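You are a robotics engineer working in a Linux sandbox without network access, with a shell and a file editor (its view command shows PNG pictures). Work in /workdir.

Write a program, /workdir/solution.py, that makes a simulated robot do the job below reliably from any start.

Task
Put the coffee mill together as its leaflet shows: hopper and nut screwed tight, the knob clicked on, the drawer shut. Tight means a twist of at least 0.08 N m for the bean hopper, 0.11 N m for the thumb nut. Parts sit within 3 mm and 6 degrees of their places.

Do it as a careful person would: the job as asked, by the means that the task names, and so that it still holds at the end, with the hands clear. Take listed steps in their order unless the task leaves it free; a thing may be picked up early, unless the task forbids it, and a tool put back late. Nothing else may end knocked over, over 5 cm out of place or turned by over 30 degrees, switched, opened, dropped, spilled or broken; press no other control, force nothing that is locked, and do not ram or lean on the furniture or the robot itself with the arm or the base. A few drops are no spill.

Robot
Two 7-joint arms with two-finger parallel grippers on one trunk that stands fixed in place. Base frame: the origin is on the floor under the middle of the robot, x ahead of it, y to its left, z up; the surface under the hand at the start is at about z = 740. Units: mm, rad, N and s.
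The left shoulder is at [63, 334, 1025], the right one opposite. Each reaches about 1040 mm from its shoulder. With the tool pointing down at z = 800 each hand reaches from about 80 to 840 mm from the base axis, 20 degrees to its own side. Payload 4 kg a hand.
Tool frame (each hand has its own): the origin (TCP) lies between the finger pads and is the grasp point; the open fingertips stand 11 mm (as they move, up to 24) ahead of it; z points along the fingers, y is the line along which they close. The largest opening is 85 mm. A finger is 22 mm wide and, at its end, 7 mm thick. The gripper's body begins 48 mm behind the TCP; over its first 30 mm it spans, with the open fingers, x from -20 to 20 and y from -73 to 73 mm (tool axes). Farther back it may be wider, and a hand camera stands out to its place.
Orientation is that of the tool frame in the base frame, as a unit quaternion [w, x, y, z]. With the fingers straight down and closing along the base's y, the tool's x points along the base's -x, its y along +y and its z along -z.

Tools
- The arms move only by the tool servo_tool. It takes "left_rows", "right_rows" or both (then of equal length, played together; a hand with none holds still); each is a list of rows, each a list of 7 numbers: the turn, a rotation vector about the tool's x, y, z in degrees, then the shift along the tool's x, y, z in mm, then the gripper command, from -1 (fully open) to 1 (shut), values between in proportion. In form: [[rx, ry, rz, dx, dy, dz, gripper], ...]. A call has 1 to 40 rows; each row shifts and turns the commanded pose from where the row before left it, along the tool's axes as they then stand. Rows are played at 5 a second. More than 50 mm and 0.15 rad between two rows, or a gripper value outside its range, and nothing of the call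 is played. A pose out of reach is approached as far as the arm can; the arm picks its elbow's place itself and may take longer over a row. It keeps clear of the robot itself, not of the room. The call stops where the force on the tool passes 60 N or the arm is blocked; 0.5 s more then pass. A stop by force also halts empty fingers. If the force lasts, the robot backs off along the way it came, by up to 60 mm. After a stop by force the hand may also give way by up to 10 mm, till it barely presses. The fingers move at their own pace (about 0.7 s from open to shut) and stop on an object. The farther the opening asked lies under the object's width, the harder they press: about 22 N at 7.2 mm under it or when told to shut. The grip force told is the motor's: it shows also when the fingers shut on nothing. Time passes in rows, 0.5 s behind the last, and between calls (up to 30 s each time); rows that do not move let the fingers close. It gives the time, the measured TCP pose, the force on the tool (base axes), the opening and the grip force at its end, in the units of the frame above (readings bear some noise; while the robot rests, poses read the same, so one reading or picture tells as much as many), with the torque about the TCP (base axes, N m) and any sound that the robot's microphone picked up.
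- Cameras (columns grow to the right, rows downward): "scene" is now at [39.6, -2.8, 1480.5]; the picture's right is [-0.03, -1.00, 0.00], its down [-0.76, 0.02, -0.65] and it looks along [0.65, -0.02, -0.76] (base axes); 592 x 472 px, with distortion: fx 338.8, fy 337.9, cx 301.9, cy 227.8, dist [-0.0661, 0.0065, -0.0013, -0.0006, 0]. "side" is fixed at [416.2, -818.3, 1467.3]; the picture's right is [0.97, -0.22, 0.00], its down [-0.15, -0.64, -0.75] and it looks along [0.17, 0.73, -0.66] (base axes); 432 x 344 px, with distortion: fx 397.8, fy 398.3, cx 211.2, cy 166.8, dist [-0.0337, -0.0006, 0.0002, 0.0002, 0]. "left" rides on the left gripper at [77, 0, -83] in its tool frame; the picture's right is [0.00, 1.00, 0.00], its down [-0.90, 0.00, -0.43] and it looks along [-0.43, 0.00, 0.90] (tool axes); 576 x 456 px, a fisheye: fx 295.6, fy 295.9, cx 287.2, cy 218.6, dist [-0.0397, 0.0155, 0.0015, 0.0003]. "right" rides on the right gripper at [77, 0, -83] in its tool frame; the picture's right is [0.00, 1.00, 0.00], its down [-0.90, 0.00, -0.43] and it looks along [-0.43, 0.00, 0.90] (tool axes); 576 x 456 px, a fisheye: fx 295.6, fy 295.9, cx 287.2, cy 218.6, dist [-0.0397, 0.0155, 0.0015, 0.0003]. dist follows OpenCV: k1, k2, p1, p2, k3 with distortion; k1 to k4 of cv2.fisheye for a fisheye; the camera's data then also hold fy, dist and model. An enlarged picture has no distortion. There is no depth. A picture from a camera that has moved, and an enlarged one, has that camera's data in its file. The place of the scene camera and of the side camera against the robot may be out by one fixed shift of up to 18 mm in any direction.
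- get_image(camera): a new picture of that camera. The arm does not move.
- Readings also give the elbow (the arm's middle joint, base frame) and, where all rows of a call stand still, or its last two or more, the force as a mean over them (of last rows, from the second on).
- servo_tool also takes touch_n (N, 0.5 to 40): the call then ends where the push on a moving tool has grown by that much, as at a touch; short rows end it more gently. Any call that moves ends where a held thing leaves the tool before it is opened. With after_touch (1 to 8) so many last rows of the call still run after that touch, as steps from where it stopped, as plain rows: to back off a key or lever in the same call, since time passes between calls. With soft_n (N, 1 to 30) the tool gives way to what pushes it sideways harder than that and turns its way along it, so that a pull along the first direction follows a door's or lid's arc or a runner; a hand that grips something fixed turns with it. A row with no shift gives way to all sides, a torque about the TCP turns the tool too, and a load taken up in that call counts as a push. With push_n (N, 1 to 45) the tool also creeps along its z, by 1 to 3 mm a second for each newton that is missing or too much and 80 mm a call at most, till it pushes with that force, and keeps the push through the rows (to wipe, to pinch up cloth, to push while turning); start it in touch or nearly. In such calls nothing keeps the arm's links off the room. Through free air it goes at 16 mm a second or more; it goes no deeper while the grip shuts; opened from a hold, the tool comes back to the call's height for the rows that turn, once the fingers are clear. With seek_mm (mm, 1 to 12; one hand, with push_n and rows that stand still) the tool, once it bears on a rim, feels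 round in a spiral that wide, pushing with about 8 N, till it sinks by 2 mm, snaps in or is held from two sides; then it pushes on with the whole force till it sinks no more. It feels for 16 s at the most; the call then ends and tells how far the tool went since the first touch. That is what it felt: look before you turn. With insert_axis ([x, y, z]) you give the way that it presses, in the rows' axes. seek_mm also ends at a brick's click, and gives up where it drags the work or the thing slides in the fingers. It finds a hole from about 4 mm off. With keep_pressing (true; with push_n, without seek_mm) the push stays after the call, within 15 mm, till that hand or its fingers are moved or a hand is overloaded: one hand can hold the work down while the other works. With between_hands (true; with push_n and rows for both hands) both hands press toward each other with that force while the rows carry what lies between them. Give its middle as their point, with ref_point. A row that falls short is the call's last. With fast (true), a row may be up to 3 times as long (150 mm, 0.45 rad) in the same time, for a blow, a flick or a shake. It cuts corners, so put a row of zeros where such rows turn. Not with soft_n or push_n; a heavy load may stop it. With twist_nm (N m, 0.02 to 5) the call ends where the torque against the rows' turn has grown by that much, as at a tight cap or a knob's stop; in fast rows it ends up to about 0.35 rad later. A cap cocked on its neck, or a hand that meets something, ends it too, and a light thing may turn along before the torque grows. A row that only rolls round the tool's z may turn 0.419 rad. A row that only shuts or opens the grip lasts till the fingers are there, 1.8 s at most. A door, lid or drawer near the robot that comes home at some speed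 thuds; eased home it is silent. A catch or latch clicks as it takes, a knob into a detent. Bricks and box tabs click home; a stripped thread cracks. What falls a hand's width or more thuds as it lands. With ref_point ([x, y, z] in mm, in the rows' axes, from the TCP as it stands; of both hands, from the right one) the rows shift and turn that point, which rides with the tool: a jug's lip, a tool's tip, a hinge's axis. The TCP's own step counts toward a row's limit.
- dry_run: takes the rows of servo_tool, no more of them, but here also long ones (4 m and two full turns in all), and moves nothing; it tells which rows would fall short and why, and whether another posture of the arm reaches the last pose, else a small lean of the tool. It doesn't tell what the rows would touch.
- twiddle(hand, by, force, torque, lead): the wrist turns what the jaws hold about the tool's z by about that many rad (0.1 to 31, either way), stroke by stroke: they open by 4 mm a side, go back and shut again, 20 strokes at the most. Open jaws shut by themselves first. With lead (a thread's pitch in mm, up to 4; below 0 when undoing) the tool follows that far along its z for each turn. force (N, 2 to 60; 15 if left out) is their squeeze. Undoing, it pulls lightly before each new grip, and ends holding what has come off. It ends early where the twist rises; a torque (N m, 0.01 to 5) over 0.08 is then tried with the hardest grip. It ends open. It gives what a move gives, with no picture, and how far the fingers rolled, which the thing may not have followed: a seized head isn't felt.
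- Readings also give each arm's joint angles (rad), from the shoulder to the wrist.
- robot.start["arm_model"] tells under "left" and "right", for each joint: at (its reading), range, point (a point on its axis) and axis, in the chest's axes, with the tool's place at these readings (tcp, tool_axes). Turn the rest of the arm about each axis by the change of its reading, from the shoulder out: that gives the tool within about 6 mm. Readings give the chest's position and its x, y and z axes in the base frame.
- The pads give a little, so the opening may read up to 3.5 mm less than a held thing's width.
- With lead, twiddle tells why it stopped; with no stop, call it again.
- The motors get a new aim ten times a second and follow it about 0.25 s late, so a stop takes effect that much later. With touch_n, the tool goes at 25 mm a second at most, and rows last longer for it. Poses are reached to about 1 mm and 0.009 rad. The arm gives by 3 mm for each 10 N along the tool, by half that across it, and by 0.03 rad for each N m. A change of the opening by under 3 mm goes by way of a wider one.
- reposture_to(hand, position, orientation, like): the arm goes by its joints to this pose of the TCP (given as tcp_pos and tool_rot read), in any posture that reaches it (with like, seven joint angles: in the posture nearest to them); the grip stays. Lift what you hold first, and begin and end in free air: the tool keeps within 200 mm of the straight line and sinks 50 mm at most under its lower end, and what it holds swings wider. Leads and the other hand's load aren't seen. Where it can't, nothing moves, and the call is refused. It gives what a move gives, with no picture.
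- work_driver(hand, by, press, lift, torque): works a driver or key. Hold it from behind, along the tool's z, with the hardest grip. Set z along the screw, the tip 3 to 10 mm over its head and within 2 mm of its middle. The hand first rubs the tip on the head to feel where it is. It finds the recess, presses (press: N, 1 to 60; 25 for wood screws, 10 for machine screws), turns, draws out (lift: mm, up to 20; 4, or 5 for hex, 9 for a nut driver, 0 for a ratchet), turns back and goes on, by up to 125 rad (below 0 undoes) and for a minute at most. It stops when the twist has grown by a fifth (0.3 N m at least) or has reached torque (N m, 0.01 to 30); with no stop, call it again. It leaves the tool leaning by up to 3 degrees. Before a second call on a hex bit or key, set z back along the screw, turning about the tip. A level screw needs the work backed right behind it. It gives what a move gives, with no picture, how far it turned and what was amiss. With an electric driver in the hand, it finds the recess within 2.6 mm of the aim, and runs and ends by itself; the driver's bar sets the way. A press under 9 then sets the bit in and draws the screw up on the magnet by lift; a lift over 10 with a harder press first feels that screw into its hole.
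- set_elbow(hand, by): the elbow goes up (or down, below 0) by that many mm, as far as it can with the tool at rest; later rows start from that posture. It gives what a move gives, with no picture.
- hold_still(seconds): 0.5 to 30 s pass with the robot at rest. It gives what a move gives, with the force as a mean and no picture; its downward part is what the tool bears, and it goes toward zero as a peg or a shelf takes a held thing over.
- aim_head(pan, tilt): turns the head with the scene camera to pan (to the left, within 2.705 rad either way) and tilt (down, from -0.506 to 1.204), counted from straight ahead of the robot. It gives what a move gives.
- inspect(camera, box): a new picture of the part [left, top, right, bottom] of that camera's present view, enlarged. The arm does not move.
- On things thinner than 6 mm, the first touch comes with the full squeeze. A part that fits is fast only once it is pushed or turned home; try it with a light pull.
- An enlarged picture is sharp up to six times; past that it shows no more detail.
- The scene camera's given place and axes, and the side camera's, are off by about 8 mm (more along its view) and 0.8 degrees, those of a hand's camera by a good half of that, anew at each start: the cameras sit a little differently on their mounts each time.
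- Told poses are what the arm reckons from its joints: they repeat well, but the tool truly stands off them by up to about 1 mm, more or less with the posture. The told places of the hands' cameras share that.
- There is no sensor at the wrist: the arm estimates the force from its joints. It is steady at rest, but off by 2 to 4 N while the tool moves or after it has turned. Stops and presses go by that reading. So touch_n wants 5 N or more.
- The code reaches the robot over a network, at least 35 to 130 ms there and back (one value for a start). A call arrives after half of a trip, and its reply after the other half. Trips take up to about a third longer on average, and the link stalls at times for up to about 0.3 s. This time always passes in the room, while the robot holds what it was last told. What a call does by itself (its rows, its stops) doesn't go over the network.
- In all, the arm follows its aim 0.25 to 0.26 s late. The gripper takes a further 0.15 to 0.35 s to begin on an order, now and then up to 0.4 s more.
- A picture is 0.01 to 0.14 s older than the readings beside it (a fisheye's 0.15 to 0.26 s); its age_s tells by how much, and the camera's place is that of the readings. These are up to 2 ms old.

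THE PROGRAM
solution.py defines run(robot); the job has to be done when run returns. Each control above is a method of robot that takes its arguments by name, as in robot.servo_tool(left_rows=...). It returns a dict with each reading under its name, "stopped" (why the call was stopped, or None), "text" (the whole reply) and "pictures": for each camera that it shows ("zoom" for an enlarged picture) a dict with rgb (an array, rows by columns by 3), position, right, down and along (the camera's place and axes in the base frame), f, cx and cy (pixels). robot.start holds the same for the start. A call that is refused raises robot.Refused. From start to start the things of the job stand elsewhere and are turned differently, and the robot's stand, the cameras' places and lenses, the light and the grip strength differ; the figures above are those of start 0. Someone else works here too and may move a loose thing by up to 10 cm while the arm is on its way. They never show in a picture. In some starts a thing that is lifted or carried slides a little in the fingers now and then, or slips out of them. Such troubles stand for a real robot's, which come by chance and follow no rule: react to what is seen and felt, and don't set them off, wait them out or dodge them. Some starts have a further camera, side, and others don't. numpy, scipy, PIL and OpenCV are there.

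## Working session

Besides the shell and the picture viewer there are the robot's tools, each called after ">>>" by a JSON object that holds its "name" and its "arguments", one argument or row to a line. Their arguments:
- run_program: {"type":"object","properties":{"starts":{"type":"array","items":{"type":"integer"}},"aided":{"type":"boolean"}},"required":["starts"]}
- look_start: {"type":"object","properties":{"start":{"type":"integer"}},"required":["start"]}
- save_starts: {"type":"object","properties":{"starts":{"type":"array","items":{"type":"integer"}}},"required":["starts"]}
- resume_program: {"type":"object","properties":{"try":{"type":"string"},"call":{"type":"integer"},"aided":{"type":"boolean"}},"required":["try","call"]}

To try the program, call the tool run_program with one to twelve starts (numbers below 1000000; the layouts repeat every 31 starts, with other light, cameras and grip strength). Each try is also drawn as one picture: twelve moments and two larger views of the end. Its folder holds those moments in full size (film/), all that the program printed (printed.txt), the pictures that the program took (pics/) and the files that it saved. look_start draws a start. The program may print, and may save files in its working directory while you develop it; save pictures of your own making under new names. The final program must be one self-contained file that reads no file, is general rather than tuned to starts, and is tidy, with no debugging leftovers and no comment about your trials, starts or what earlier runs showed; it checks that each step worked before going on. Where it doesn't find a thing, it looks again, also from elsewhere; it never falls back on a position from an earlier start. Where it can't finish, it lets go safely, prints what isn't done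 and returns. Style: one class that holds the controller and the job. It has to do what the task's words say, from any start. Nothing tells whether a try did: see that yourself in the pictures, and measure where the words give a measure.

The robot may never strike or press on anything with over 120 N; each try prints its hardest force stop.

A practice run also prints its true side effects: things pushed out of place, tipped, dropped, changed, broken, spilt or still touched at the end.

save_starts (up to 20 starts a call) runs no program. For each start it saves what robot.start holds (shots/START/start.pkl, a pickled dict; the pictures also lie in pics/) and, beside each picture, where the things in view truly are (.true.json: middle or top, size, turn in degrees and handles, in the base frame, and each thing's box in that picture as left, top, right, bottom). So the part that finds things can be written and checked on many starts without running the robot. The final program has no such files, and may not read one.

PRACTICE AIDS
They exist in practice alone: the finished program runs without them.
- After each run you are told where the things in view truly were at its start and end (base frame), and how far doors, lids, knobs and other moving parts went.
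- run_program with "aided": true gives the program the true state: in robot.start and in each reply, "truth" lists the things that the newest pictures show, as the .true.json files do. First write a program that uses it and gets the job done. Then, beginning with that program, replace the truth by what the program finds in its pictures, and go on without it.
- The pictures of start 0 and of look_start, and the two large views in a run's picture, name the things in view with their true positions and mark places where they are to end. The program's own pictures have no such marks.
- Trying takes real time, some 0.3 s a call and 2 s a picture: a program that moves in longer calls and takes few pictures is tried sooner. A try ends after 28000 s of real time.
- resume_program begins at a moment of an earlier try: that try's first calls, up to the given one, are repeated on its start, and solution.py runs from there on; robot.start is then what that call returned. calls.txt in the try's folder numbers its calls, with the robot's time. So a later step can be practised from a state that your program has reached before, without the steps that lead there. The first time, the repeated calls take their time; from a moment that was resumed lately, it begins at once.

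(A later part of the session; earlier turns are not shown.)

>>> {"name": "run_program", "arguments": {
  "starts": [9,14,0,17,33,47,32,35,37,42,43],
  "aided": true
}}

```text
start 9: the program ran to its end; ended at 1068 s after 510 calls; force stops 0; side effects: none; picture: runs/022_start9/film.png
truly, at the start (base frame, mm): mill case middle [618.0, -9.0, 789.0], turned -90.0 degrees; grounds drawer middle [764.0, 165.0, 774.0], turned -70.0 degrees; burr ring middle [600.0, 320.0, 760.0], turned -167.0 degrees; burr spindle middle [598.0, 159.0, 808.0], turned -82.0 degrees; bearing bush middle [451.0, -6.0, 752.0], turned 60.0 degrees; grind setter middle [629.0, -265.0, 761.0], turned -90.0 degrees; crank middle [466.0, -172.0, 752.0], turned 95.0 degrees; bean hopper middle [448.0, 116.0, 773.0], turned -74.0 degrees; thumb nut middle [453.0, -311.0, 749.0], turned 82.0 degrees; crank knob middle [734.0, -289.0, 768.0], turned 136.0 degrees; parts board middle [639.0, -245.0, 751.0], turned -90.0 degrees; parts board middle [668.0, 239.0, 751.0], turned -82.0 degrees
truly, at the end (base frame, mm): mill case middle [363.0, -121.0, 789.0], turned -92.0 degrees; grounds drawer middle [343.0, -119.0, 780.0], turned -92.0 degrees; burr ring middle [364.0, -121.0, 837.0], turned 130.0 degrees; burr spindle middle [364.0, -121.0, 879.0], turned -138.0 degrees; bearing bush middle [363.0, -120.0, 891.0], turned 39.0 degrees; grind setter middle [364.0, -121.0, 907.0], turned -50.0 degrees; crank middle [465.0, -167.0, 752.0], turned 96.0 degrees; bean hopper middle [363.0, -121.0, 859.0], turned 104.0 degrees; thumb nut middle [453.0, -311.0, 749.0], turned 82.0 degrees; crank knob middle [734.0, -289.0, 768.0], turned 136.0 degrees; parts board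 middle [639.0, -245.0, 751.0], turned -90.0 degrees
fit the spindle: row 2 steps farther than a row can; nothing moved
fit the crank: the fingers met something beside the crank
fit the crank: the fingers met something beside the crank
fit the crank: the fingers met something beside the crank
fit the crank: the fingers met something beside the crank
fit the crank: the fingers met something beside the crank
Not done: fit the crank; fit the nut; fit the knob; set the crank as the leaflet shows it; check that the drawer is shut

start 14: the program ran to its end; ended at 1797 s after 757 calls; force stops 0; side effects: none; picture: runs/022_start14/film.png
truly, at the start (base frame, mm): mill case middle [534.0, 27.0, 789.0], turned -99.0 degrees; grounds drawer middle [741.0, 213.0, 774.0], turned -63.0 degrees; burr ring middle [568.0, 312.0, 760.0], turned -6.0 degrees; burr spindle middle [628.0, 187.0, 808.0], turned -83.0 degrees; bearing bush middle [478.0, -251.0, 752.0], turned 75.0 degrees; grind setter middle [658.0, -233.0, 761.0], turned -87.0 degrees; crank middle [682.0, -140.0, 761.0], turned 19.0 degrees; bean hopper middle [723.0, 410.0, 779.0], turned 126.0 degrees; thumb nut middle [775.0, -277.0, 757.0], turned 35.0 degrees; crank knob middle [601.0, -260.0, 768.0], turned 43.0 degrees; parts board middle [666.0, -212.0, 751.0], turned -87.0 degrees
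truly, at the end (base frame, mm): mill case middle [424.0, 0.0, 789.0], turned -90.0 degrees; grounds drawer middle [404.0, 0.0, 780.0], turned -90.0 degrees; burr ring middle [424.0, 0.0, 837.0], turned -50.0 degrees; burr spindle middle [424.0, 0.0, 879.0], turned 91.0 degrees; bearing bush middle [424.0, 0.0, 891.0], turned 147.0 degrees; grind setter middle [424.0, 0.0, 907.0], turned -177.0 degrees; crank middle [426.0, -39.0, 925.0], turned -87.0 degrees; bean hopper middle [424.0, 0.0, 859.0], turned -72.0 degrees; thumb nut middle [424.0, 0.0, 938.0], turned -20.0 degrees; crank knob middle [428.0, -79.0, 940.0], turned -53.0 degrees
fit the bush: the fingers met something beside the bush
fit the bush: the bush slipped out of the fingers
The coffee mill is put together.

start 0: the program ran to its end; ended at 1643 s after 730 calls; force stops 0; side effects: none; picture: runs/022_start0/film.png
truly, at the start (base frame, mm): mill case middle [672.0, -70.0, 789.0], turned 176.0 degrees; grounds drawer middle [491.0, 247.0, 772.0], turned -37.0 degrees; burr ring middle [818.0, -31.0, 752.0], turned 158.0 degrees; burr spindle middle [557.0, 119.0, 808.0], turned -100.0 degrees; bearing bush middle [469.0, -69.0, 752.0], turned -161.0 degrees; grind setter middle [634.0, -326.0, 761.0], turned -90.0 degrees; crank middle [698.0, -371.0, 766.0], turned -116.0 degrees; bean hopper middle [796.0, 290.0, 778.0], turned 60.0 degrees; thumb nut middle [368.0, -304.0, 749.0], turned -176.0 degrees; crank knob middle [654.0, -268.0, 768.0], turned 8.0 degrees; parts board middle [644.0, -306.0, 751.0], turned -90.0 degrees; parts board middle [648.0, 174.0, 751.0], turned -100.0 degrees
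truly, at the end (base frame, mm): mill case middle [399.0, 60.0, 789.0], turned -90.0 degrees; grounds drawer middle [379.0, 59.0, 780.0], turned -90.0 degrees; burr ring middle [399.0, 60.0, 837.0], turned 153.0 degrees; burr spindle middle [399.0, 60.0, 880.0], turned 81.0 degrees; bearing bush middle [399.0, 60.0, 891.0], turned 179.0 degrees; grind setter middle [399.0, 60.0, 907.0], turned -176.0 degrees; crank middle [402.0, 21.0, 925.0], turned -86.0 degrees; bean hopper middle [399.0, 60.0, 859.0], turned -162.0 degrees; thumb nut middle [399.0, 60.0, 938.0], turned -151.0 degrees; crank knob middle [404.0, -19.0, 940.0], turned -98.0 degrees; parts board middle [644.0, -306.0, 751.0], turned -90.0 degrees
fit the case: the case slipped out of the fingers
fit the ring: the ring slipped out of the fingers
fit the crank: the crank slipped out of the fingers
The coffee mill is put together.

start 17: the program ran to its end; ended at 1687 s after 729 calls; force stops 0; side effects: none; picture: runs/022_start17/film.png
truly, at the start (base frame, mm): mill case middle [530.0, 136.0, 789.0], turned -68.0 degrees; grounds drawer middle [618.0, 540.0, 773.0], turned -158.0 degrees; burr ring middle [435.0, 280.0, 752.0], turned 124.0 degrees; burr spindle middle [572.0, 337.0, 808.0], turned -98.0 degrees; bearing bush middle [523.0, -282.0, 752.0], turned -118.0 degrees; grind setter middle [629.0, -115.0, 761.0], turned -90.0 degrees; crank middle [747.0, -91.0, 761.0], turned 84.0 degrees; bean hopper middle [766.0, 497.0, 781.0], turned 115.0 degrees; thumb nut middle [505.0, -82.0, 757.0], turned -90.0 degrees; crank knob middle [708.0, 79.0, 760.0], turned 164.0 degrees; parts board middle [639.0, -95.0, 751.0], turned -90.0 degrees; parts board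 middle [661.0, 396.0, 751.0], turned -98.0 degrees; coffee mill leaflet middle [875.0, -120.0, 873.0], turned -90.0 degrees
truly, at the end (base frame, mm): mill case middle [402.0, 62.0, 789.0], turned -90.0 degrees; grounds drawer middle [382.0, 62.0, 780.0], turned -90.0 degrees; burr ring middle [402.0, 62.0, 837.0], turned 91.0 degrees; burr spindle middle [402.0, 62.0, 879.0], turned 91.0 degrees; bearing bush middle [402.0, 62.0, 891.0], turned -110.0 degrees; grind setter middle [402.0, 62.0, 907.0], turned -177.0 degrees; crank middle [404.0, 23.0, 925.0], turned -87.0 degrees; bean hopper middle [402.0, 62.0, 859.0], turned -86.0 degrees; thumb nut middle [401.0, 62.0, 938.0], turned -35.0 degrees; crank knob middle [406.0, -17.0, 940.0], turned -35.0 degrees
fit the drawer: the drawer slipped out of the fingers
fit the bush: the bush slipped out of the fingers
fit the crank: the crank slipped out of the fingers
The coffee mill is put together.

start 33: the program ran to its end; ended at 1635 s after 791 calls; force stops 0; side effects: mill knob on the floor; picture: runs/022_start33/film.png
truly, at the start (base frame, mm): mill case middle [734.0, 69.0, 789.0], turned -82.0 degrees; grounds drawer middle [746.0, 253.0, 774.0], turned 174.0 degrees; burr ring middle [563.0, 222.0, 758.0], turned 20.0 degrees; burr spindle middle [632.0, 246.0, 808.0], turned -94.0 degrees; bearing bush middle [698.0, -111.0, 760.0], turned -11.0 degrees; grind setter middle [724.0, -177.0, 761.0], turned -89.0 degrees; crank middle [604.0, -280.0, 761.0], turned -69.0 degrees; bean hopper middle [699.0, 403.0, 781.0], turned 3.0 degrees; thumb nut middle [556.0, 76.0, 749.0], turned -109.0 degrees; crank knob middle [831.0, -213.0, 768.0], turned 102.0 degrees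; parts board middle [717.0, 310.0, 751.0], turned -94.0 degrees
truly, at the end (base frame, mm): mill case middle [424.0, 2.0, 789.0], turned -65.0 degrees; grounds drawer middle [405.0, -6.0, 780.0], turned -65.0 degrees; burr ring middle [424.0, 3.0, 837.0], turned -2.0 degrees; burr spindle middle [424.0, 1.0, 880.0], turned -119.0 degrees; bearing bush middle [424.0, 2.0, 891.0], turned 14.0 degrees; grind setter middle [424.0, 1.0, 907.0], turned -26.0 degrees; crank middle [406.0, -35.0, 925.0], turned -116.0 degrees; bean hopper middle [424.0, 2.0, 859.0], turned 145.0 degrees; thumb nut middle [423.0, 1.0, 938.0], turned 64.0 degrees; crank knob middle [117.0, -458.0, 15.0], turned -75.0 degrees
fit the drawer: the drawer slipped out of the fingers
fit the knob: the knob slipped out of the fingers
fit the knob: the knob was not found
fit the knob: the knob was not found
fit the knob: the knob was not found
fit the knob: the knob was not found
Not done: fit the knob; set the crank as the leaflet shows it; check that the drawer is shut

start 47: the program ran to its end; ended at 1494 s after 662 calls; force stops 0; side effects: none; picture: runs/022_start47/film.png
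truly, at the start (base frame, mm): mill case middle [709.0, 76.0, 789.0], turned -99.0 degrees; grounds drawer middle [728.0, 241.0, 774.0], turned 173.0 degrees; burr ring middle [779.0, 341.0, 760.0], turned -106.0 degrees; burr spindle middle [563.0, 288.0, 808.0], turned -104.0 degrees; bearing bush middle [587.0, 9.0, 752.0], turned -33.0 degrees; grind setter middle [686.0, -175.0, 761.0], turned -89.0 degrees; crank middle [556.0, 116.0, 753.0], turned 72.0 degrees; bean hopper middle [814.0, 478.0, 773.0], turned -39.0 degrees; thumb nut middle [635.0, -288.0, 755.0], turned 160.0 degrees; crank knob middle [718.0, -116.0, 768.0], turned 170.0 degrees; parts board middle [657.0, 336.0, 751.0], turned -104.0 degrees; parts board middle [695.0, -155.0, 751.0], turned -90.0 degrees
truly, at the end (base frame, mm): mill case middle [424.0, -42.0, 789.0], turned -88.0 degrees; grounds drawer middle [404.0, -43.0, 780.0], turned -88.0 degrees; burr ring middle [424.0, -41.0, 837.0], turned -149.0 degrees; burr spindle middle [425.0, -42.0, 879.0], turned -179.0 degrees; bearing bush middle [425.0, -42.0, 891.0], turned -42.0 degrees; grind setter middle [425.0, -42.0, 907.0], turned -85.0 degrees; crank middle [428.0, -82.0, 925.0], turned -84.0 degrees; bean hopper middle [424.0, -42.0, 859.0], turned 111.0 degrees; thumb nut middle [424.0, -42.0, 938.0], turned 50.0 degrees; crank knob middle [433.0, -122.0, 940.0], turned 145.0 degrees; parts board middle [657.0, 336.0, 751.0], turned -104.0 degrees
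fit the drawer: the drawer does not sit in the fingers as it should
The coffee mill is put together.

start 32: the program ran to its end; ended at 1580 s after 675 calls; force stops 0; side effects: none; picture: runs/022_start32/film.png
truly, at the start (base frame, mm): mill case middle [648.0, -3.0, 789.0], turned -92.0 degrees; grounds drawer middle [631.0, 394.0, 772.0], turned -88.0 degrees; burr ring middle [534.0, 262.0, 760.0], turned 157.0 degrees; burr spindle middle [534.0, 199.0, 808.0], turned -106.0 degrees; bearing bush middle [676.0, -335.0, 760.0], turned -169.0 degrees; grind setter middle [634.0, -266.0, 761.0], turned -90.0 degrees; crank middle [532.0, -62.0, 753.0], turned -83.0 degrees; bean hopper middle [799.0, 315.0, 778.0], turned -139.0 degrees; thumb nut middle [712.0, -121.0, 757.0], turned -55.0 degrees; crank knob middle [450.0, -159.0, 760.0], turned 12.0 degrees; parts board middle [644.0, -246.0, 751.0], turned -90.0 degrees; parts board middle [630.0, 244.0, 751.0], turned -106.0 degrees
truly, at the end (base frame, mm): mill case middle [383.0, -1.0, 789.0], turned -90.0 degrees; grounds drawer middle [363.0, -1.0, 780.0], turned -90.0 degrees; burr ring middle [383.0, 0.0, 837.0], turned 156.0 degrees; burr spindle middle [383.0, 0.0, 880.0], turned 81.0 degrees; bearing bush middle [383.0, 0.0, 891.0], turned -93.0 degrees; grind setter middle [383.0, 0.0, 907.0], turned -176.0 degrees; crank middle [385.0, -40.0, 925.0], turned -86.0 degrees; bean hopper middle [383.0, -1.0, 859.0], turned -60.0 degrees; thumb nut middle [383.0, 0.0, 938.0], turned -74.0 degrees; crank knob middle [388.0, -80.0, 940.0], turned -101.0 degrees; parts board middle [630.0, 244.0, 751.0], turned -106.0 degrees; parts board middle [644.0, -246.0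, 751.0], turned -90.0 degrees
fit the bush: row 2 steps farther than a row can; nothing moved
The coffee mill is put together.

start 35: the program ran to its end; ended at 1650 s after 704 calls; force stops 0; side effects: none; picture: runs/022_start35/film.png
truly, at the start (base frame, mm): mill case middle [646.0, -69.0, 789.0], turned -96.0 degrees; grounds drawer middle [803.0, 127.0, 774.0], turned 20.0 degrees; burr ring middle [598.0, 287.0, 760.0], turned 90.0 degrees; burr spindle middle [600.0, 96.0, 808.0], turned -81.0 degrees; bearing bush middle [480.0, 54.0, 752.0], turned 75.0 degrees; grind setter middle [629.0, -315.0, 761.0], turned -90.0 degrees; crank middle [660.0, -406.0, 761.0], turned 161.0 degrees; bean hopper middle [712.0, 337.0, 778.0], turned -108.0 degrees; thumb nut middle [452.0, -291.0, 749.0], turned -118.0 degrees; crank knob middle [690.0, -179.0, 768.0], turned 109.0 degrees; parts board middle [668.0, 177.0, 751.0], turned -81.0 degrees; parts board middle [639.0, -295.0, 751.0], turned -90.0 degrees
truly, at the end (base frame, mm): mill case middle [420.0, -100.0, 789.0], turned -91.0 degrees; grounds drawer middle [400.0, -99.0, 780.0], turned -91.0 degrees; burr ring middle [420.0, -99.0, 837.0], turned 42.0 degrees; burr spindle middle [420.0, -100.0, 880.0], turned -98.0 degrees; bearing bush middle [420.0, -100.0, 891.0], turned 62.0 degrees; grind setter middle [420.0, -100.0, 907.0], turned 2.0 degrees; crank middle [421.0, -139.0, 925.0], turned -88.0 degrees; bean hopper middle [420.0, -100.0, 859.0], turned -12.0 degrees; thumb nut middle [420.0, -100.0, 938.0], turned 125.0 degrees; crank knob middle [423.0, -179.0, 940.0], turned 127.0 degrees; parts board middle [639.0, -295.0, 751.0], turned -90.0 degrees
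fit the case: the case is no longer where it was
fit the ring: the ring slipped out of the fingers
The coffee mill is put together.

start 37: the program ran to its end; ended at 1555 s after 701 calls; force stops 0; side effects: none; picture: runs/022_start37/film.png
truly, at the start (base frame, mm): mill case middle [513.0, -56.0, 789.0], turned -27.0 degrees; grounds drawer middle [699.0, 121.0, 774.0], turned 77.0 degrees; burr ring middle [688.0, 267.0, 760.0], turned 163.0 degrees; burr spindle middle [584.0, 118.0, 808.0], turned -93.0 degrees; bearing bush middle [589.0, -207.0, 760.0], turned -144.0 degrees; grind setter middle [638.0, -320.0, 761.0], turned -91.0 degrees; crank middle [673.0, -162.0, 758.0], turned 169.0 degrees; bean hopper middle [592.0, 324.0, 780.0], turned 9.0 degrees; thumb nut middle [441.0, -219.0, 749.0], turned 80.0 degrees; crank knob middle [682.0, -388.0, 768.0], turned 139.0 degrees; parts board middle [667.0, 184.0, 751.0], turned -93.0 degrees; parts board middle [648.0, -300.0, 751.0], turned -91.0 degrees
truly, at the end (base frame, mm): mill case middle [423.0, 0.0, 789.0], turned -90.0 degrees; grounds drawer middle [403.0, 0.0, 780.0], turned -90.0 degrees; burr ring middle [423.0, 0.0, 837.0], turned 133.0 degrees; burr spindle middle [423.0, 0.0, 880.0], turned -11.0 degrees; bearing bush middle [423.0, 0.0, 891.0], turned -118.0 degrees; grind setter middle [423.0, 0.0, 907.0], turned 91.0 degrees; crank middle [424.0, -39.0, 925.0], turned -88.0 degrees; bean hopper middle [423.0, 0.0, 859.0], turned 122.0 degrees; thumb nut middle [423.0, 0.0, 938.0], turned 13.0 degrees; crank knob middle [426.0, -79.0, 940.0], turned 7.0 degrees; parts board middle [648.0, -300.0, 751.0], turned -91.0 degrees
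fit the drawer: the drawer slipped out of the fingers
fit the ring: the ring is no longer where it was
fit the crank: the crank slipped out of the fingers
The coffee mill is put together.

start 42: the program ran to its end; ended at 2279 s after 965 calls; force stops 0; side effects: none; picture: runs/022_start42/film.png
truly, at the start (base frame, mm): mill case middle [555.0, 27.0, 789.0], turned 87.0 degrees; grounds drawer middle [658.0, 203.0, 774.0], turned -175.0 degrees; burr ring middle [578.0, 379.0, 760.0], turned 125.0 degrees; burr spindle middle [565.0, 193.0, 808.0], turned -91.0 degrees; bearing bush middle [661.0, -305.0, 760.0], turned 75.0 degrees; grind setter middle [625.0, -223.0, 761.0], turned -93.0 degrees; crank middle [788.0, 127.0, 759.0], turned 88.0 degrees; bean hopper middle [808.0, 260.0, 778.0], turned -103.0 degrees; thumb nut middle [689.0, 27.0, 749.0], turned 0.0 degrees; crank knob middle [697.0, -31.0, 760.0], turned -30.0 degrees; parts board middle [646.0, 262.0, 751.0], turned -91.0 degrees; parts board middle [635.0, -203.0, 751.0], turned -93.0 degrees
truly, at the end (base frame, mm): mill case middle [422.0, 0.0, 789.0], turned -90.0 degrees; grounds drawer middle [402.0, 0.0, 780.0], turned -90.0 degrees; burr ring middle [423.0, 1.0, 837.0], turned 79.0 degrees; burr spindle middle [423.0, 1.0, 880.0], turned 77.0 degrees; bearing bush middle [423.0, 1.0, 891.0], turned 72.0 degrees; grind setter middle [423.0, 1.0, 907.0], turned -179.0 degrees; crank middle [425.0, -39.0, 925.0], turned -87.0 degrees; bean hopper middle [422.0, 0.0, 859.0], turned -40.0 degrees; thumb nut middle [423.0, 1.0, 938.0], turned -117.0 degrees; crank knob middle [426.0, -79.0, 940.0], turned -134.0 degrees; parts board middle [646.0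, 262.0, 751.0], turned -91.0 degrees; parts board middle [635.0, -203.0, 751.0], turned -93.0 degrees
fit the bush: the bush slipped out of the fingers
fit the bush: row 2 steps farther than a row can; nothing moved
fit the bush: the bush slipped out of the fingers
fit the bush: row 2 steps farther than a row can; nothing moved
fit the knob: the knob does not click on
fit the knob: the knob does not click on
fit the knob: the knob does not click on
The coffee mill is put together.

start 43: the program ran to its end; ended at 1716 s after 787 calls; force stops 0; side effects: none; picture: runs/022_start43/film.png
truly, at the start (base frame, mm): mill case middle [638.0, -129.0, 789.0], turned 1.0 degrees; grounds drawer middle [714.0, 43.0, 774.0], turned -86.0 degrees; burr ring middle [462.0, 136.0, 752.0], turned 84.0 degrees; burr spindle middle [591.0, 23.0, 808.0], turned -86.0 degrees; bearing bush middle [421.0, -242.0, 752.0], turned -95.0 degrees; grind setter middle [629.0, -365.0, 761.0], turned -90.0 degrees; crank middle [774.0, -110.0, 753.0], turned 159.0 degrees; bean hopper middle [669.0, 162.0, 781.0], turned -11.0 degrees; thumb nut middle [603.0, -535.0, 749.0], turned -159.0 degrees; crank knob middle [694.0, -307.0, 768.0], turned -11.0 degrees; parts board middle [639.0, -345.0, 751.0], turned -90.0 degrees; parts board middle [666.0, 99.0, 751.0], turned -86.0 degrees
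truly, at the end (base frame, mm): mill case middle [422.0, -20.0, 789.0], turned -90.0 degrees; grounds drawer middle [402.0, -20.0, 780.0], turned -90.0 degrees; burr ring middle [422.0, -19.0, 837.0], turned 69.0 degrees; burr spindle middle [422.0, -20.0, 879.0], turned -179.0 degrees; bearing bush middle [423.0, -20.0, 891.0], turned -66.0 degrees; grind setter middle [423.0, -20.0, 907.0], turned -88.0 degrees; crank middle [424.0, -60.0, 925.0], turned -88.0 degrees; bean hopper middle [422.0, -20.0, 859.0], turned 140.0 degrees; thumb nut middle [422.0, -20.0, 938.0], turned 106.0 degrees; crank knob middle [426.0, -100.0, 940.0], turned -56.0 degrees; parts board middle [639.0, -345.0, 751.0], turned -90.0 degrees
fit the ring: row 2 steps farther than a row can; nothing moved
fit the ring: row 2 steps farther than a row can; nothing moved
fit the ring: row 2 steps farther than a row can; nothing moved
fit the knob: row 2 steps farther than a row can; nothing moved
The coffee mill is put together.
```

```bash
cd /workdir; for s in 0 14 17 32 33 35 37 42 43 47 9; do echo "=== $s $(grep 'DONE 13' runs/022_start$s/out.txt)"; grep -B3 -A3 '^!!' runs/022_start$s/out.txt | cut -c1-150 | grep -v "^--" | head -${N:-34}; done | sed 's/the commanded pose is now.*//' | head -330
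```

```text
=== 0 == DONE 13 check that the drawer is shut call 729 clock 1638.8 real 2553
  last look 0.56 tool 0 lean 0 53.8
  shut 52.7 53.8 22.1 [ 0.1 -0.9 -0.3] [1.6 1.7 1.7]
    STOP 83 servo_tool stopped in row 3 (right hand): the held thing left the tool; 
!! fit the case the case slipped out of the fingers 130
  lead case True False 0.35 [675.1 -74.6 785.2] <674 -71 789 y175 t0>
locate case right case 1.27 [674.3 -72.7 788.4] 176 0 <674 -71 789 y175 t0>
plan case right direct 158
mill right 2.63 [399.6  58.7 739.9] -90.4 <399 60 789 y-90 t0>
  last look 0.86 tool 30 lean 30 39.8
  shut 39.2 39.8 21.6 [-0.6 -0.3  0.2] [ 0.4 -1.1 -0.6]
!! fit the ring the ring slipped out of the fingers 368
  lead ring True False 0.38 [808.3 -27.4 755.4] <809 -25 752 y158 t0>
locate ring right ring 1.4 [809. -27. 753.] 0 0 <809 -25 752 y158 t0>
plan ring right direct 390
  shut 23.9 23.8 21.7 [-0.4 -0.1 -0.2] [0.6 0.3 1.3]
  grip crank 0.47 [-0.   0.  -0.5] [-0.7  0.4 -0.2] opening 23.9
    STOP 449 servo_tool stopped in row 12 (right hand): the held thing left the tool; 
!! fit the crank the crank slipped out of the fingers 898
  lead crank True False 0.5 [ 659.3 -189.   761.4] <659 -187 761 y-80 t0>
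locate crank right crank 1.11 [ 659.1 -188.4  761.4] -80 1 <659 -187 761 y-80 t0>
plan crank right direct 927
=== 14 == DONE 13 check that the drawer is shut call 756 clock 1793.6 real 2814
mill right 1.77 [424.3   0.2 739.9] -90.6 <424 0 789 y-90 t0>
  measure spindle right 0.74 [-1.3  1.  78.5] -47.1 0.2 <424 1 879 y-137 t0>
  last look 0.84 tool 60 lean 30 25.9
!! fit the bush the fingers met something beside the bush 842
locate bush left bush 1.23 [541.5 149.5 753.1] 120 90 <541 149 753 y30 t90>
plan bush left direct 866
mill left 2.1 [424.1   0.6 740. ] -90.4 <424 0 789 y-90 t0>
  grip bush 0.79 [ 1.1  0.  -0.3] [ 0.1 -0.3  0.3] opening 26.0
    STOP 407 servo_tool stopped in row 9 (left hand): the held thing left the tool; 
    TEXT 407 heard: thud
!! fit the bush the bush slipped out of the fingers 903
  lead bush True False 0.28 [544.4 211.  752. ] <543 210 752 y-40 t68>
locate bush left bush 1.24 [543.6 211.2 752.3] -106 68 <543 210 752 y-40 t68>
plan bush left direct 929
=== 17 == DONE 13 check that the drawer is shut call 728 clock 1683.3 real 2651
  shut 8.0 8.0 23.3 [-0.1 -0.   0.2] [-0.8  0.1  1.2]
  grip drawer 0.4 [0.3 0.3 0.1] [-0.1 -0.1 -0.1] opening 8.0
    STOP 130 servo_tool stopped in row 32 (left hand): the held thing left the tool; 
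!! fit the drawer the drawer slipped out of the fingers 245
  lead drawer True False 0.52 [238.8  58.7 766.2] <238 59 766 y-97 t0>
locate drawer left drawer 1.14 [238.2  58.4 766.1] -98 0 <238 59 766 y-97 t0>
plan drawer left direct 270
  grip bush 0.84 [ 0.3  0.1 -0.5] [-0.2  0.8 -0. ] opening 25.2
    STOP 358 servo_tool stopped in row 12 (right hand): the held thing left the tool; 
    TEXT 358 heard: thud
!! fit the bush the bush slipped out of the fingers 734
  lead bush True False 0.32 [424.5 -63.3 749.3] <424 -66 752 y146 t68>
locate bush right bush 1.09 [423.9 -65.3 751. ] 63 68 <424 -66 752 y146 t68>
plan bush right direct 763
  shut 8.0 8.2 22.6 [0.1 0.1 0.4] [ 0.   1.  -0.2]
  grip crank 0.41 [-0.4 -0.2 -0.5] [ 0.1  1.5 -0.3] opening 8.0
    STOP 465 servo_tool stopped in row 2 (right hand): the held thing left the tool; 
!! fit the crank the crank slipped out of the fingers 971
  lead crank True False 0.41 [ 422.3 -205.1  750.2] <422 -206 753 y-87 t0>
locate crank right crank 1.23 [ 421.7 -206.1  752.7] -87 2 <422 -206 753 y-87 t0>
plan crank right direct 999
=== 32 == DONE 13 check that the drawer is shut call 674 clock 1575.7 real 2645
  lowered [ 0.7  0.1 12.8] [-0.9  1.1  2.6]
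  lowered [-0.3  0.1 12.1] [-1.4  1.2  0.1]
  lowered [ 0.5 -0.4 13.6] [-0.1 -2.1  0.7]
!! fit the bush row 2 steps farther than a row can; nothing moved 706
  lowered [0.7 0.5 0.9] [-1.2  0.6  3.6]
locate bush left bush 1.22 [540.1  90.5 751.8] 0 1 <540 90 752 y-74 t0>
plan bush left direct 736
=== 33 
  last look 0.55 tool 7 lean 7 8.0
  shut 7.9 8.0 28.0 [-0.3 -0.2  0.1] [ 1.1  0.1 -0.2]
    STOP 161 servo_tool stopped in row 2 (left hand): the held thing left the tool; 
!! fit the drawer the drawer slipped out of the fingers 279
  lead drawer True False 0.54 [449.9 356.6 764.6] <448 356 766 y-68 t0>
locate drawer left drawer 1.31 [449.2 356.2 764.6] -68 0 <448 356 766 y-68 t0>
plan drawer left direct 308
  grip knob 0.76 [-0.  -0.  -0.3] [ 0.1  0.3 -0.1] opening 31.7
    STOP 617 servo_tool stopped in row 19 (right hand): the held thing left the tool; 
    TEXT 617 heard: thud
!! fit the knob the knob slipped out of the fingers 1401
    TEXT 618 heard: thud
mill right 1.94 [424.6   2.2 740. ] -65.1 <424 2 789 y-65 t0>
  crank 0.47 [  1.4  -0.6 173.5] -116.3 1.1 <406 -35 925 y-116 t1>
  crank off by 6.1 <406 -35 925 y-116 t1>
!! fit the knob the knob was not found 1454
mill right 2.12 [424.2   2.5 739.8] -65.1 <424 2 789 y-65 t0>
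  crank 0.51 [  1.1  -1.1 173.2] -115.7 0.4 <406 -35 925 y-116 t1>
  crank off by 5.5 <406 -35 925 y-116 t1>
!! fit the knob the knob was not found 1512
mill right 2.13 [424.3   2.5 739.8] -65.1 <424 2 789 y-65 t0>
  crank 0.52 [  1.3  -1.  173.4] -115.6 0.5 <406 -35 925 y-116 t1>
  crank off by 5.5 <406 -35 925 y-116 t1>
!! fit the knob the knob was not found 1572
mill right 2.22 [424.3   2.4 739.9] -65.1 <424 2 789 y-65 t0>
  crank 0.51 [  1.1  -1.4 173.2] -115.6 0.9 <406 -35 925 y-116 t1>
  crank off by 5.5 <406 -35 925 y-116 t1>
!! fit the knob the knob was not found 1632
=== 35 == DONE 13 check that the drawer is shut call 703 clock 1647.3 real 2559
locate case right case 1.36 [647.  -68.5 788.5] -97 0 <646 -69 789 y-96 t0>
plan case right direct 111
  last look 0.1 tool 0 lean 0 53.8
!! fit the case the case is no longer where it was 117
  lead case True False 0.34 [583.5 -63.7 785.6] <579 -65 789 y-96 t0>
locate case right case 1.37 [579.5 -64.3 787.9] -95 0 <579 -65 789 y-96 t0>
plan case right direct 146
mill left 1.44 [ 419.7 -100.4  740.3] -89.6 <420 -100 789 y-90 t0>
  last look 0.82 tool 0 lean 0 39.8
  shut 39.2 39.8 43.4 [ 0.1 -0.1 -0.2] [-2.7  0.9  0.4]
!! fit the ring the ring slipped out of the fingers 375
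  lead ring True False 0.42 [598.3 286.4 759.6] <598 285 760 y91 t0>
locate ring left ring 1.4 [598.2 286.2 760.7] 0 0 <598 285 760 y91 t0>
plan ring left direct 401
=== 37 == DONE 13 check that the drawer is shut call 700 clock 1549.3 real 2479
mill left 2.15 [419.6   0.2 740.1] -90.2 <420 0 789 y-90 t0>
  last look 0.62 tool 0 lean 0 8.0
  shut 8.1 8.0 32.8 [-0.3 -0.   0.2] [-1.2  0.5  0.7]
!! fit the drawer the drawer slipped out of the fingers 220
    STOP 126 servo_tool stopped in row 1 (left hand): the held thing left the tool; 
  lead drawer True False 0.61 [703.  120.3 773.9] <702 121 774 y76 t0>
locate drawer left drawer 1.28 [702.3 120.7 773.5] 76 0 <702 121 774 y76 t0>
plan ring left direct 345
mill left 2.04 [422.9   0.5 740. ] -90.4 <423 0 789 y-90 t0>
  last look 0.04 tool 0 lean 0 39.8
!! fit the ring the ring is no longer where it was 360
  lead ring True False 0.43 [624.7 222.3 760. ] <623 222 760 y162 t0>
locate ring left ring 1.3 [623.5 222.3 760.1] 0 0 <623 222 760 y162 t0>
plan ring left direct 389
  measure spindle right 0.78 [ 0.8 -0.1 79. ] -46.8 0.3 <423 0 879 y-136 t0>
  last look 0.56 tool 21 lean 7 23.8
  shut 24.0 23.8 32.4 [0.4 0.  0.1] [1.  0.6 0.1]
!! fit the crank the crank slipped out of the fingers 855
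    STOP 440 servo_tool stopped in row 1 (right hand): the held thing left the tool; 
  lead crank True False 0.4 [ 678.8 -160.1  752.6] <679 -161 753 y174 t0>
locate crank right crank 1.33 [ 678.7 -160.9  753. ] 174 1 <679 -161 753 y174 t0>
=== 42 == DONE 13 check that the drawer is shut call 964 clock 2275.7 real 3454
  last look 0.71 tool 1 lean 0 25.9
  shut 25.9 25.9 33.1 [-0.3  0.   0.5] [-2.  -2.2  0.5]
    STOP 322 servo_tool stopped in row 2 (right hand): the held thing left the tool; 
!! fit the bush the bush slipped out of the fingers 687
  lead bush True False 0.35 [ 693.4 -371.6  752.2] <691 -372 752 y-17 t180>
locate bush right bush 1.08 [ 691.9 -373.3  751. ] 120 179 <691 -372 752 y-17 t180>
plan bush right staged 719
  lowered [ 0.5 -0.3 13. ] [ 0.2  1.9 -0.1]
  lowered [-0.4 -0.7 12.5] [ 0.3 -2.3 -0.2]
  lowered [ 0.7  0.4 13.1] [-0.5 -1.   1.2]
!! fit the bush row 2 steps farther than a row can; nothing moved 861
    STOP 396 servo_tool stopped in row 11 (right hand): the held thing left the tool; 
    TEXT 396 heard: thud
  lead bush True False 0.36 [ 529.9 -250.5  758.6] <528 -251 760 y44 t0>
  shut 25.2 25.9 33.0 [ 0.1  0.9 -0.2] [-0.4  0.8  0.8]
  grip bush 0.84 [ 0.9  0.1 -1.4] [ 0.4 -0.2  0. ] opening 25.2
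    STOP 431 servo_tool stopped in row 7 (right hand): the held thing left the tool; 
!! fit the bush the bush slipped out of the fingers 935
  lead bush True False 0.4 [ 532.2 -250.3  760.5] <531 -252 760 y45 t0>
locate bush right bush 1.36 [ 530.9 -252.9  759.3] 0 0 <531 -252 760 y45 t0>
plan bush right direct 962
  lowered [-0.3 -0.3 11.8] [ 1.4 -0.3  0.3]
  lowered [-0.1 -0.3 11.6] [-0.1 -0.3  1.4]
  lowered [ 0.7  0.9 10.6] [-1.5 -0.2  0.4]
!! fit the bush row 2 steps farther than a row can; nothing moved 1013
  lowered [-0.   0.   2.8] [ 1.  -2.6  0.1]
  lowered [-0.   0.   2.8] [0.6 0.4 0.2]
locate bush right bush 1.08 [ 449.4 -210.   751. ] 0 0 <449 -209 752 y50 t0>
  press 25 [ 1.1 -0.3 -3.9] [-2.1  1.5 23.3] None None <487 53 937 y-17 t2>
mill left 1.55 [421.3  -0.8 740.1] -90.0 <422 0 789 y-90 t0>
  measure knob left 0.66 [-54.2  61.7 179.9] 11.9 0.3 <484 54 940 y-15 t1>
!! fit the knob the knob does not click on 2006
mill left 1.94 [422.   -0.1 740. ] -90.1 <422 0 789 y-90 t0>
  measure knob left 0.86 [-53.3  61.  180.2] 11.8 0.8 <484 54 940 y-15 t1>
=== 43 == DONE 13 check that the drawer is shut call 786 clock 1710.1 real 2613
  lowered [ 1.1 -0.1 11.9] [ 0.3  1.  -1.2]
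  lowered [-0.6 -0.4 13.4] [-0.8  0.2  0.3]
  lowered [ 0.1  0.  13.3] [-0.2 -0.6  1.7]
!! fit the ring row 2 steps farther than a row can; nothing moved 363
  lowered [1.  0.3 1. ] [-0.1  0.6  0.1]
locate ring left ring 1.18 [450.4 209.8 751.8] 0 0 <451 210 752 y104 t0>
plan ring left direct 391
  lowered [ 1.6  1.  10.9] [ 3.3  0.8 -0.6]
  lowered [-1.5 -0.8 13.3] [ 0.9 -0.2  0.3]
  lowered [ 0.1 -0.2 13.2] [0.6 0.9 1.1]
!! fit the ring row 2 steps farther than a row can; nothing moved 428
  lowered [ 0.4 -0.9  1.3] [-2.   0.   1.9]
locate ring left ring 1.2 [539.2 268.9 752.2] 0 0 <540 268 752 y109 t0>
plan ring left direct 457
  lowered [ 0.6  0.  12.4] [ 0.7  2.  -1.3]
  lowered [ 1.3  0.8 10.9] [ 3.3  1.  -0.2]
  lowered [-1.4 -1.3 13.7] [-2.4 -0.4  0.2]
!! fit the ring row 2 steps farther than a row can; nothing moved 494
  lowered [0.8 0.5 1.2] [-0.5  0.3  1.4]
locate ring left ring 1.17 [449.6 210.5 752.4] 0 0 <450 210 752 y100 t0>
plan ring left direct 522
  lowered [ 0.8 -0.2 12. ] [-0.4  2.7  0.4]
  lowered [ 0.3 -0.4 12.2] [ 1.5 -1.5  0.5]
  lowered [-0.3  0.4 13.1] [ 1.5 -1.5  0.7]
!! fit the knob row 2 steps farther than a row can; nothing moved 1514
  lowered [ 0.  -0.1  0.6] [-1.6  1.4 -1.4]
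mill right 2.32 [421.5 -19.8 739.9] -90.0 <422 -20 789 y-90 t0>
  crank 0.45 [  0.9   0.6 171.9] -52.3 0.1 <447 -51 925 y-53 t0>
=== 47 == DONE 13 check that the drawer is shut call 661 clock 1490.7 real 2452
  shut 8.0 8.0 33.3 [ 0.2 -0.  -0.1] [ 1.5  1.3 -1.3]
  grip drawer 0.4 [-0.4  0.  -0.4] [0.1 0.2 0.1] opening 8.0
  grip drawer 0.21 [-1.4 -0.  11.1] [ 0.5  1.1 -1.3] opening 8.4
!! fit the drawer the drawer does not sit in the fingers as it should 245
  lowered [-0.9  0.5  7.2] [0.6 0.7 2.4]
  lowered [-0.5  0.2  7.2] [-1.7  0.4  1.2]
locate drawer left drawer 1.18 [390.3 209.6 764.3] -90 0 <389 210 766 y-90 t0>
=== 9 
  lowered [-0.5 -0.2 23.8] [-1.2  0.5 -0.7]
  lowered [ 0.4 -0.1 24.2] [0.  0.  0.7]
  lowered [-0.6  0.4 22.9] [ 0.2  2.  -1.4]
!! fit the spindle row 2 steps farther than a row can; nothing moved 422
  lowered [-0.6  0.6 -2.4] [ 0.9  0.9 -0.7]
locate spindle right spindle 1.19 [604.1 -32.9 799. ] 52 0 <604 -32 800 y-129 t0>
plan spindle right direct 454
locate crank right crank 1.37 [ 465.9 -171.9  751.2] 95 90 <466 -172 752 y95 t90>
plan crank right staged 845
  last look 0.53 tool 0 lean 90 8.2
!! fit the crank the fingers met something beside the crank 861
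locate crank right crank 0.74 [ 470.  -172.   751.3] 100 90 <466 -172 752 y95 t90>
  lead crank True False 0.21 [ 476.  -166.1  753. ] <466 -172 752 y95 t90>
locate crank right crank 1.35 [ 466.1 -172.   751.7] 95 90 <466 -172 752 y95 t90>
plan crank right staged 912
  last look 0.52 tool 15 lean 90 8.2
!! fit the crank the fingers met something beside the crank 927
locate crank right crank 0.75 [ 469.6 -166.1  751.9] 101 90 <466 -172 752 y95 t90>
plan crank right staged 946
  last look 0.29 tool 17 lean 90 8.2
!! fit the crank the fingers met something beside the crank 960
locate crank right crank 0.74 [ 470.9 -175.9  752. ] 100 89 <468 -176 752 y95 t90>
  lead crank True False 0.19 [ 477.6 -169.8  752.9] <468 -176 752 y95 t90>
locate crank right crank 1.41 [ 468.  -176.6  751.6] 95 90 <468 -176 752 y95 t90>
plan crank right staged 1012
  last look 0.54 tool 30 lean 90 8.2
!! fit the crank the fingers met something beside the crank 1025
locate crank right crank 1.34 [ 464.8 -167.1  751.6] 96 88 <465 -167 752 y96 t90>
plan crank right staged 1047
  last look 0.54 tool 2 lean 90 8.2
!! fit the crank the fingers met something beside the crank 1063
```

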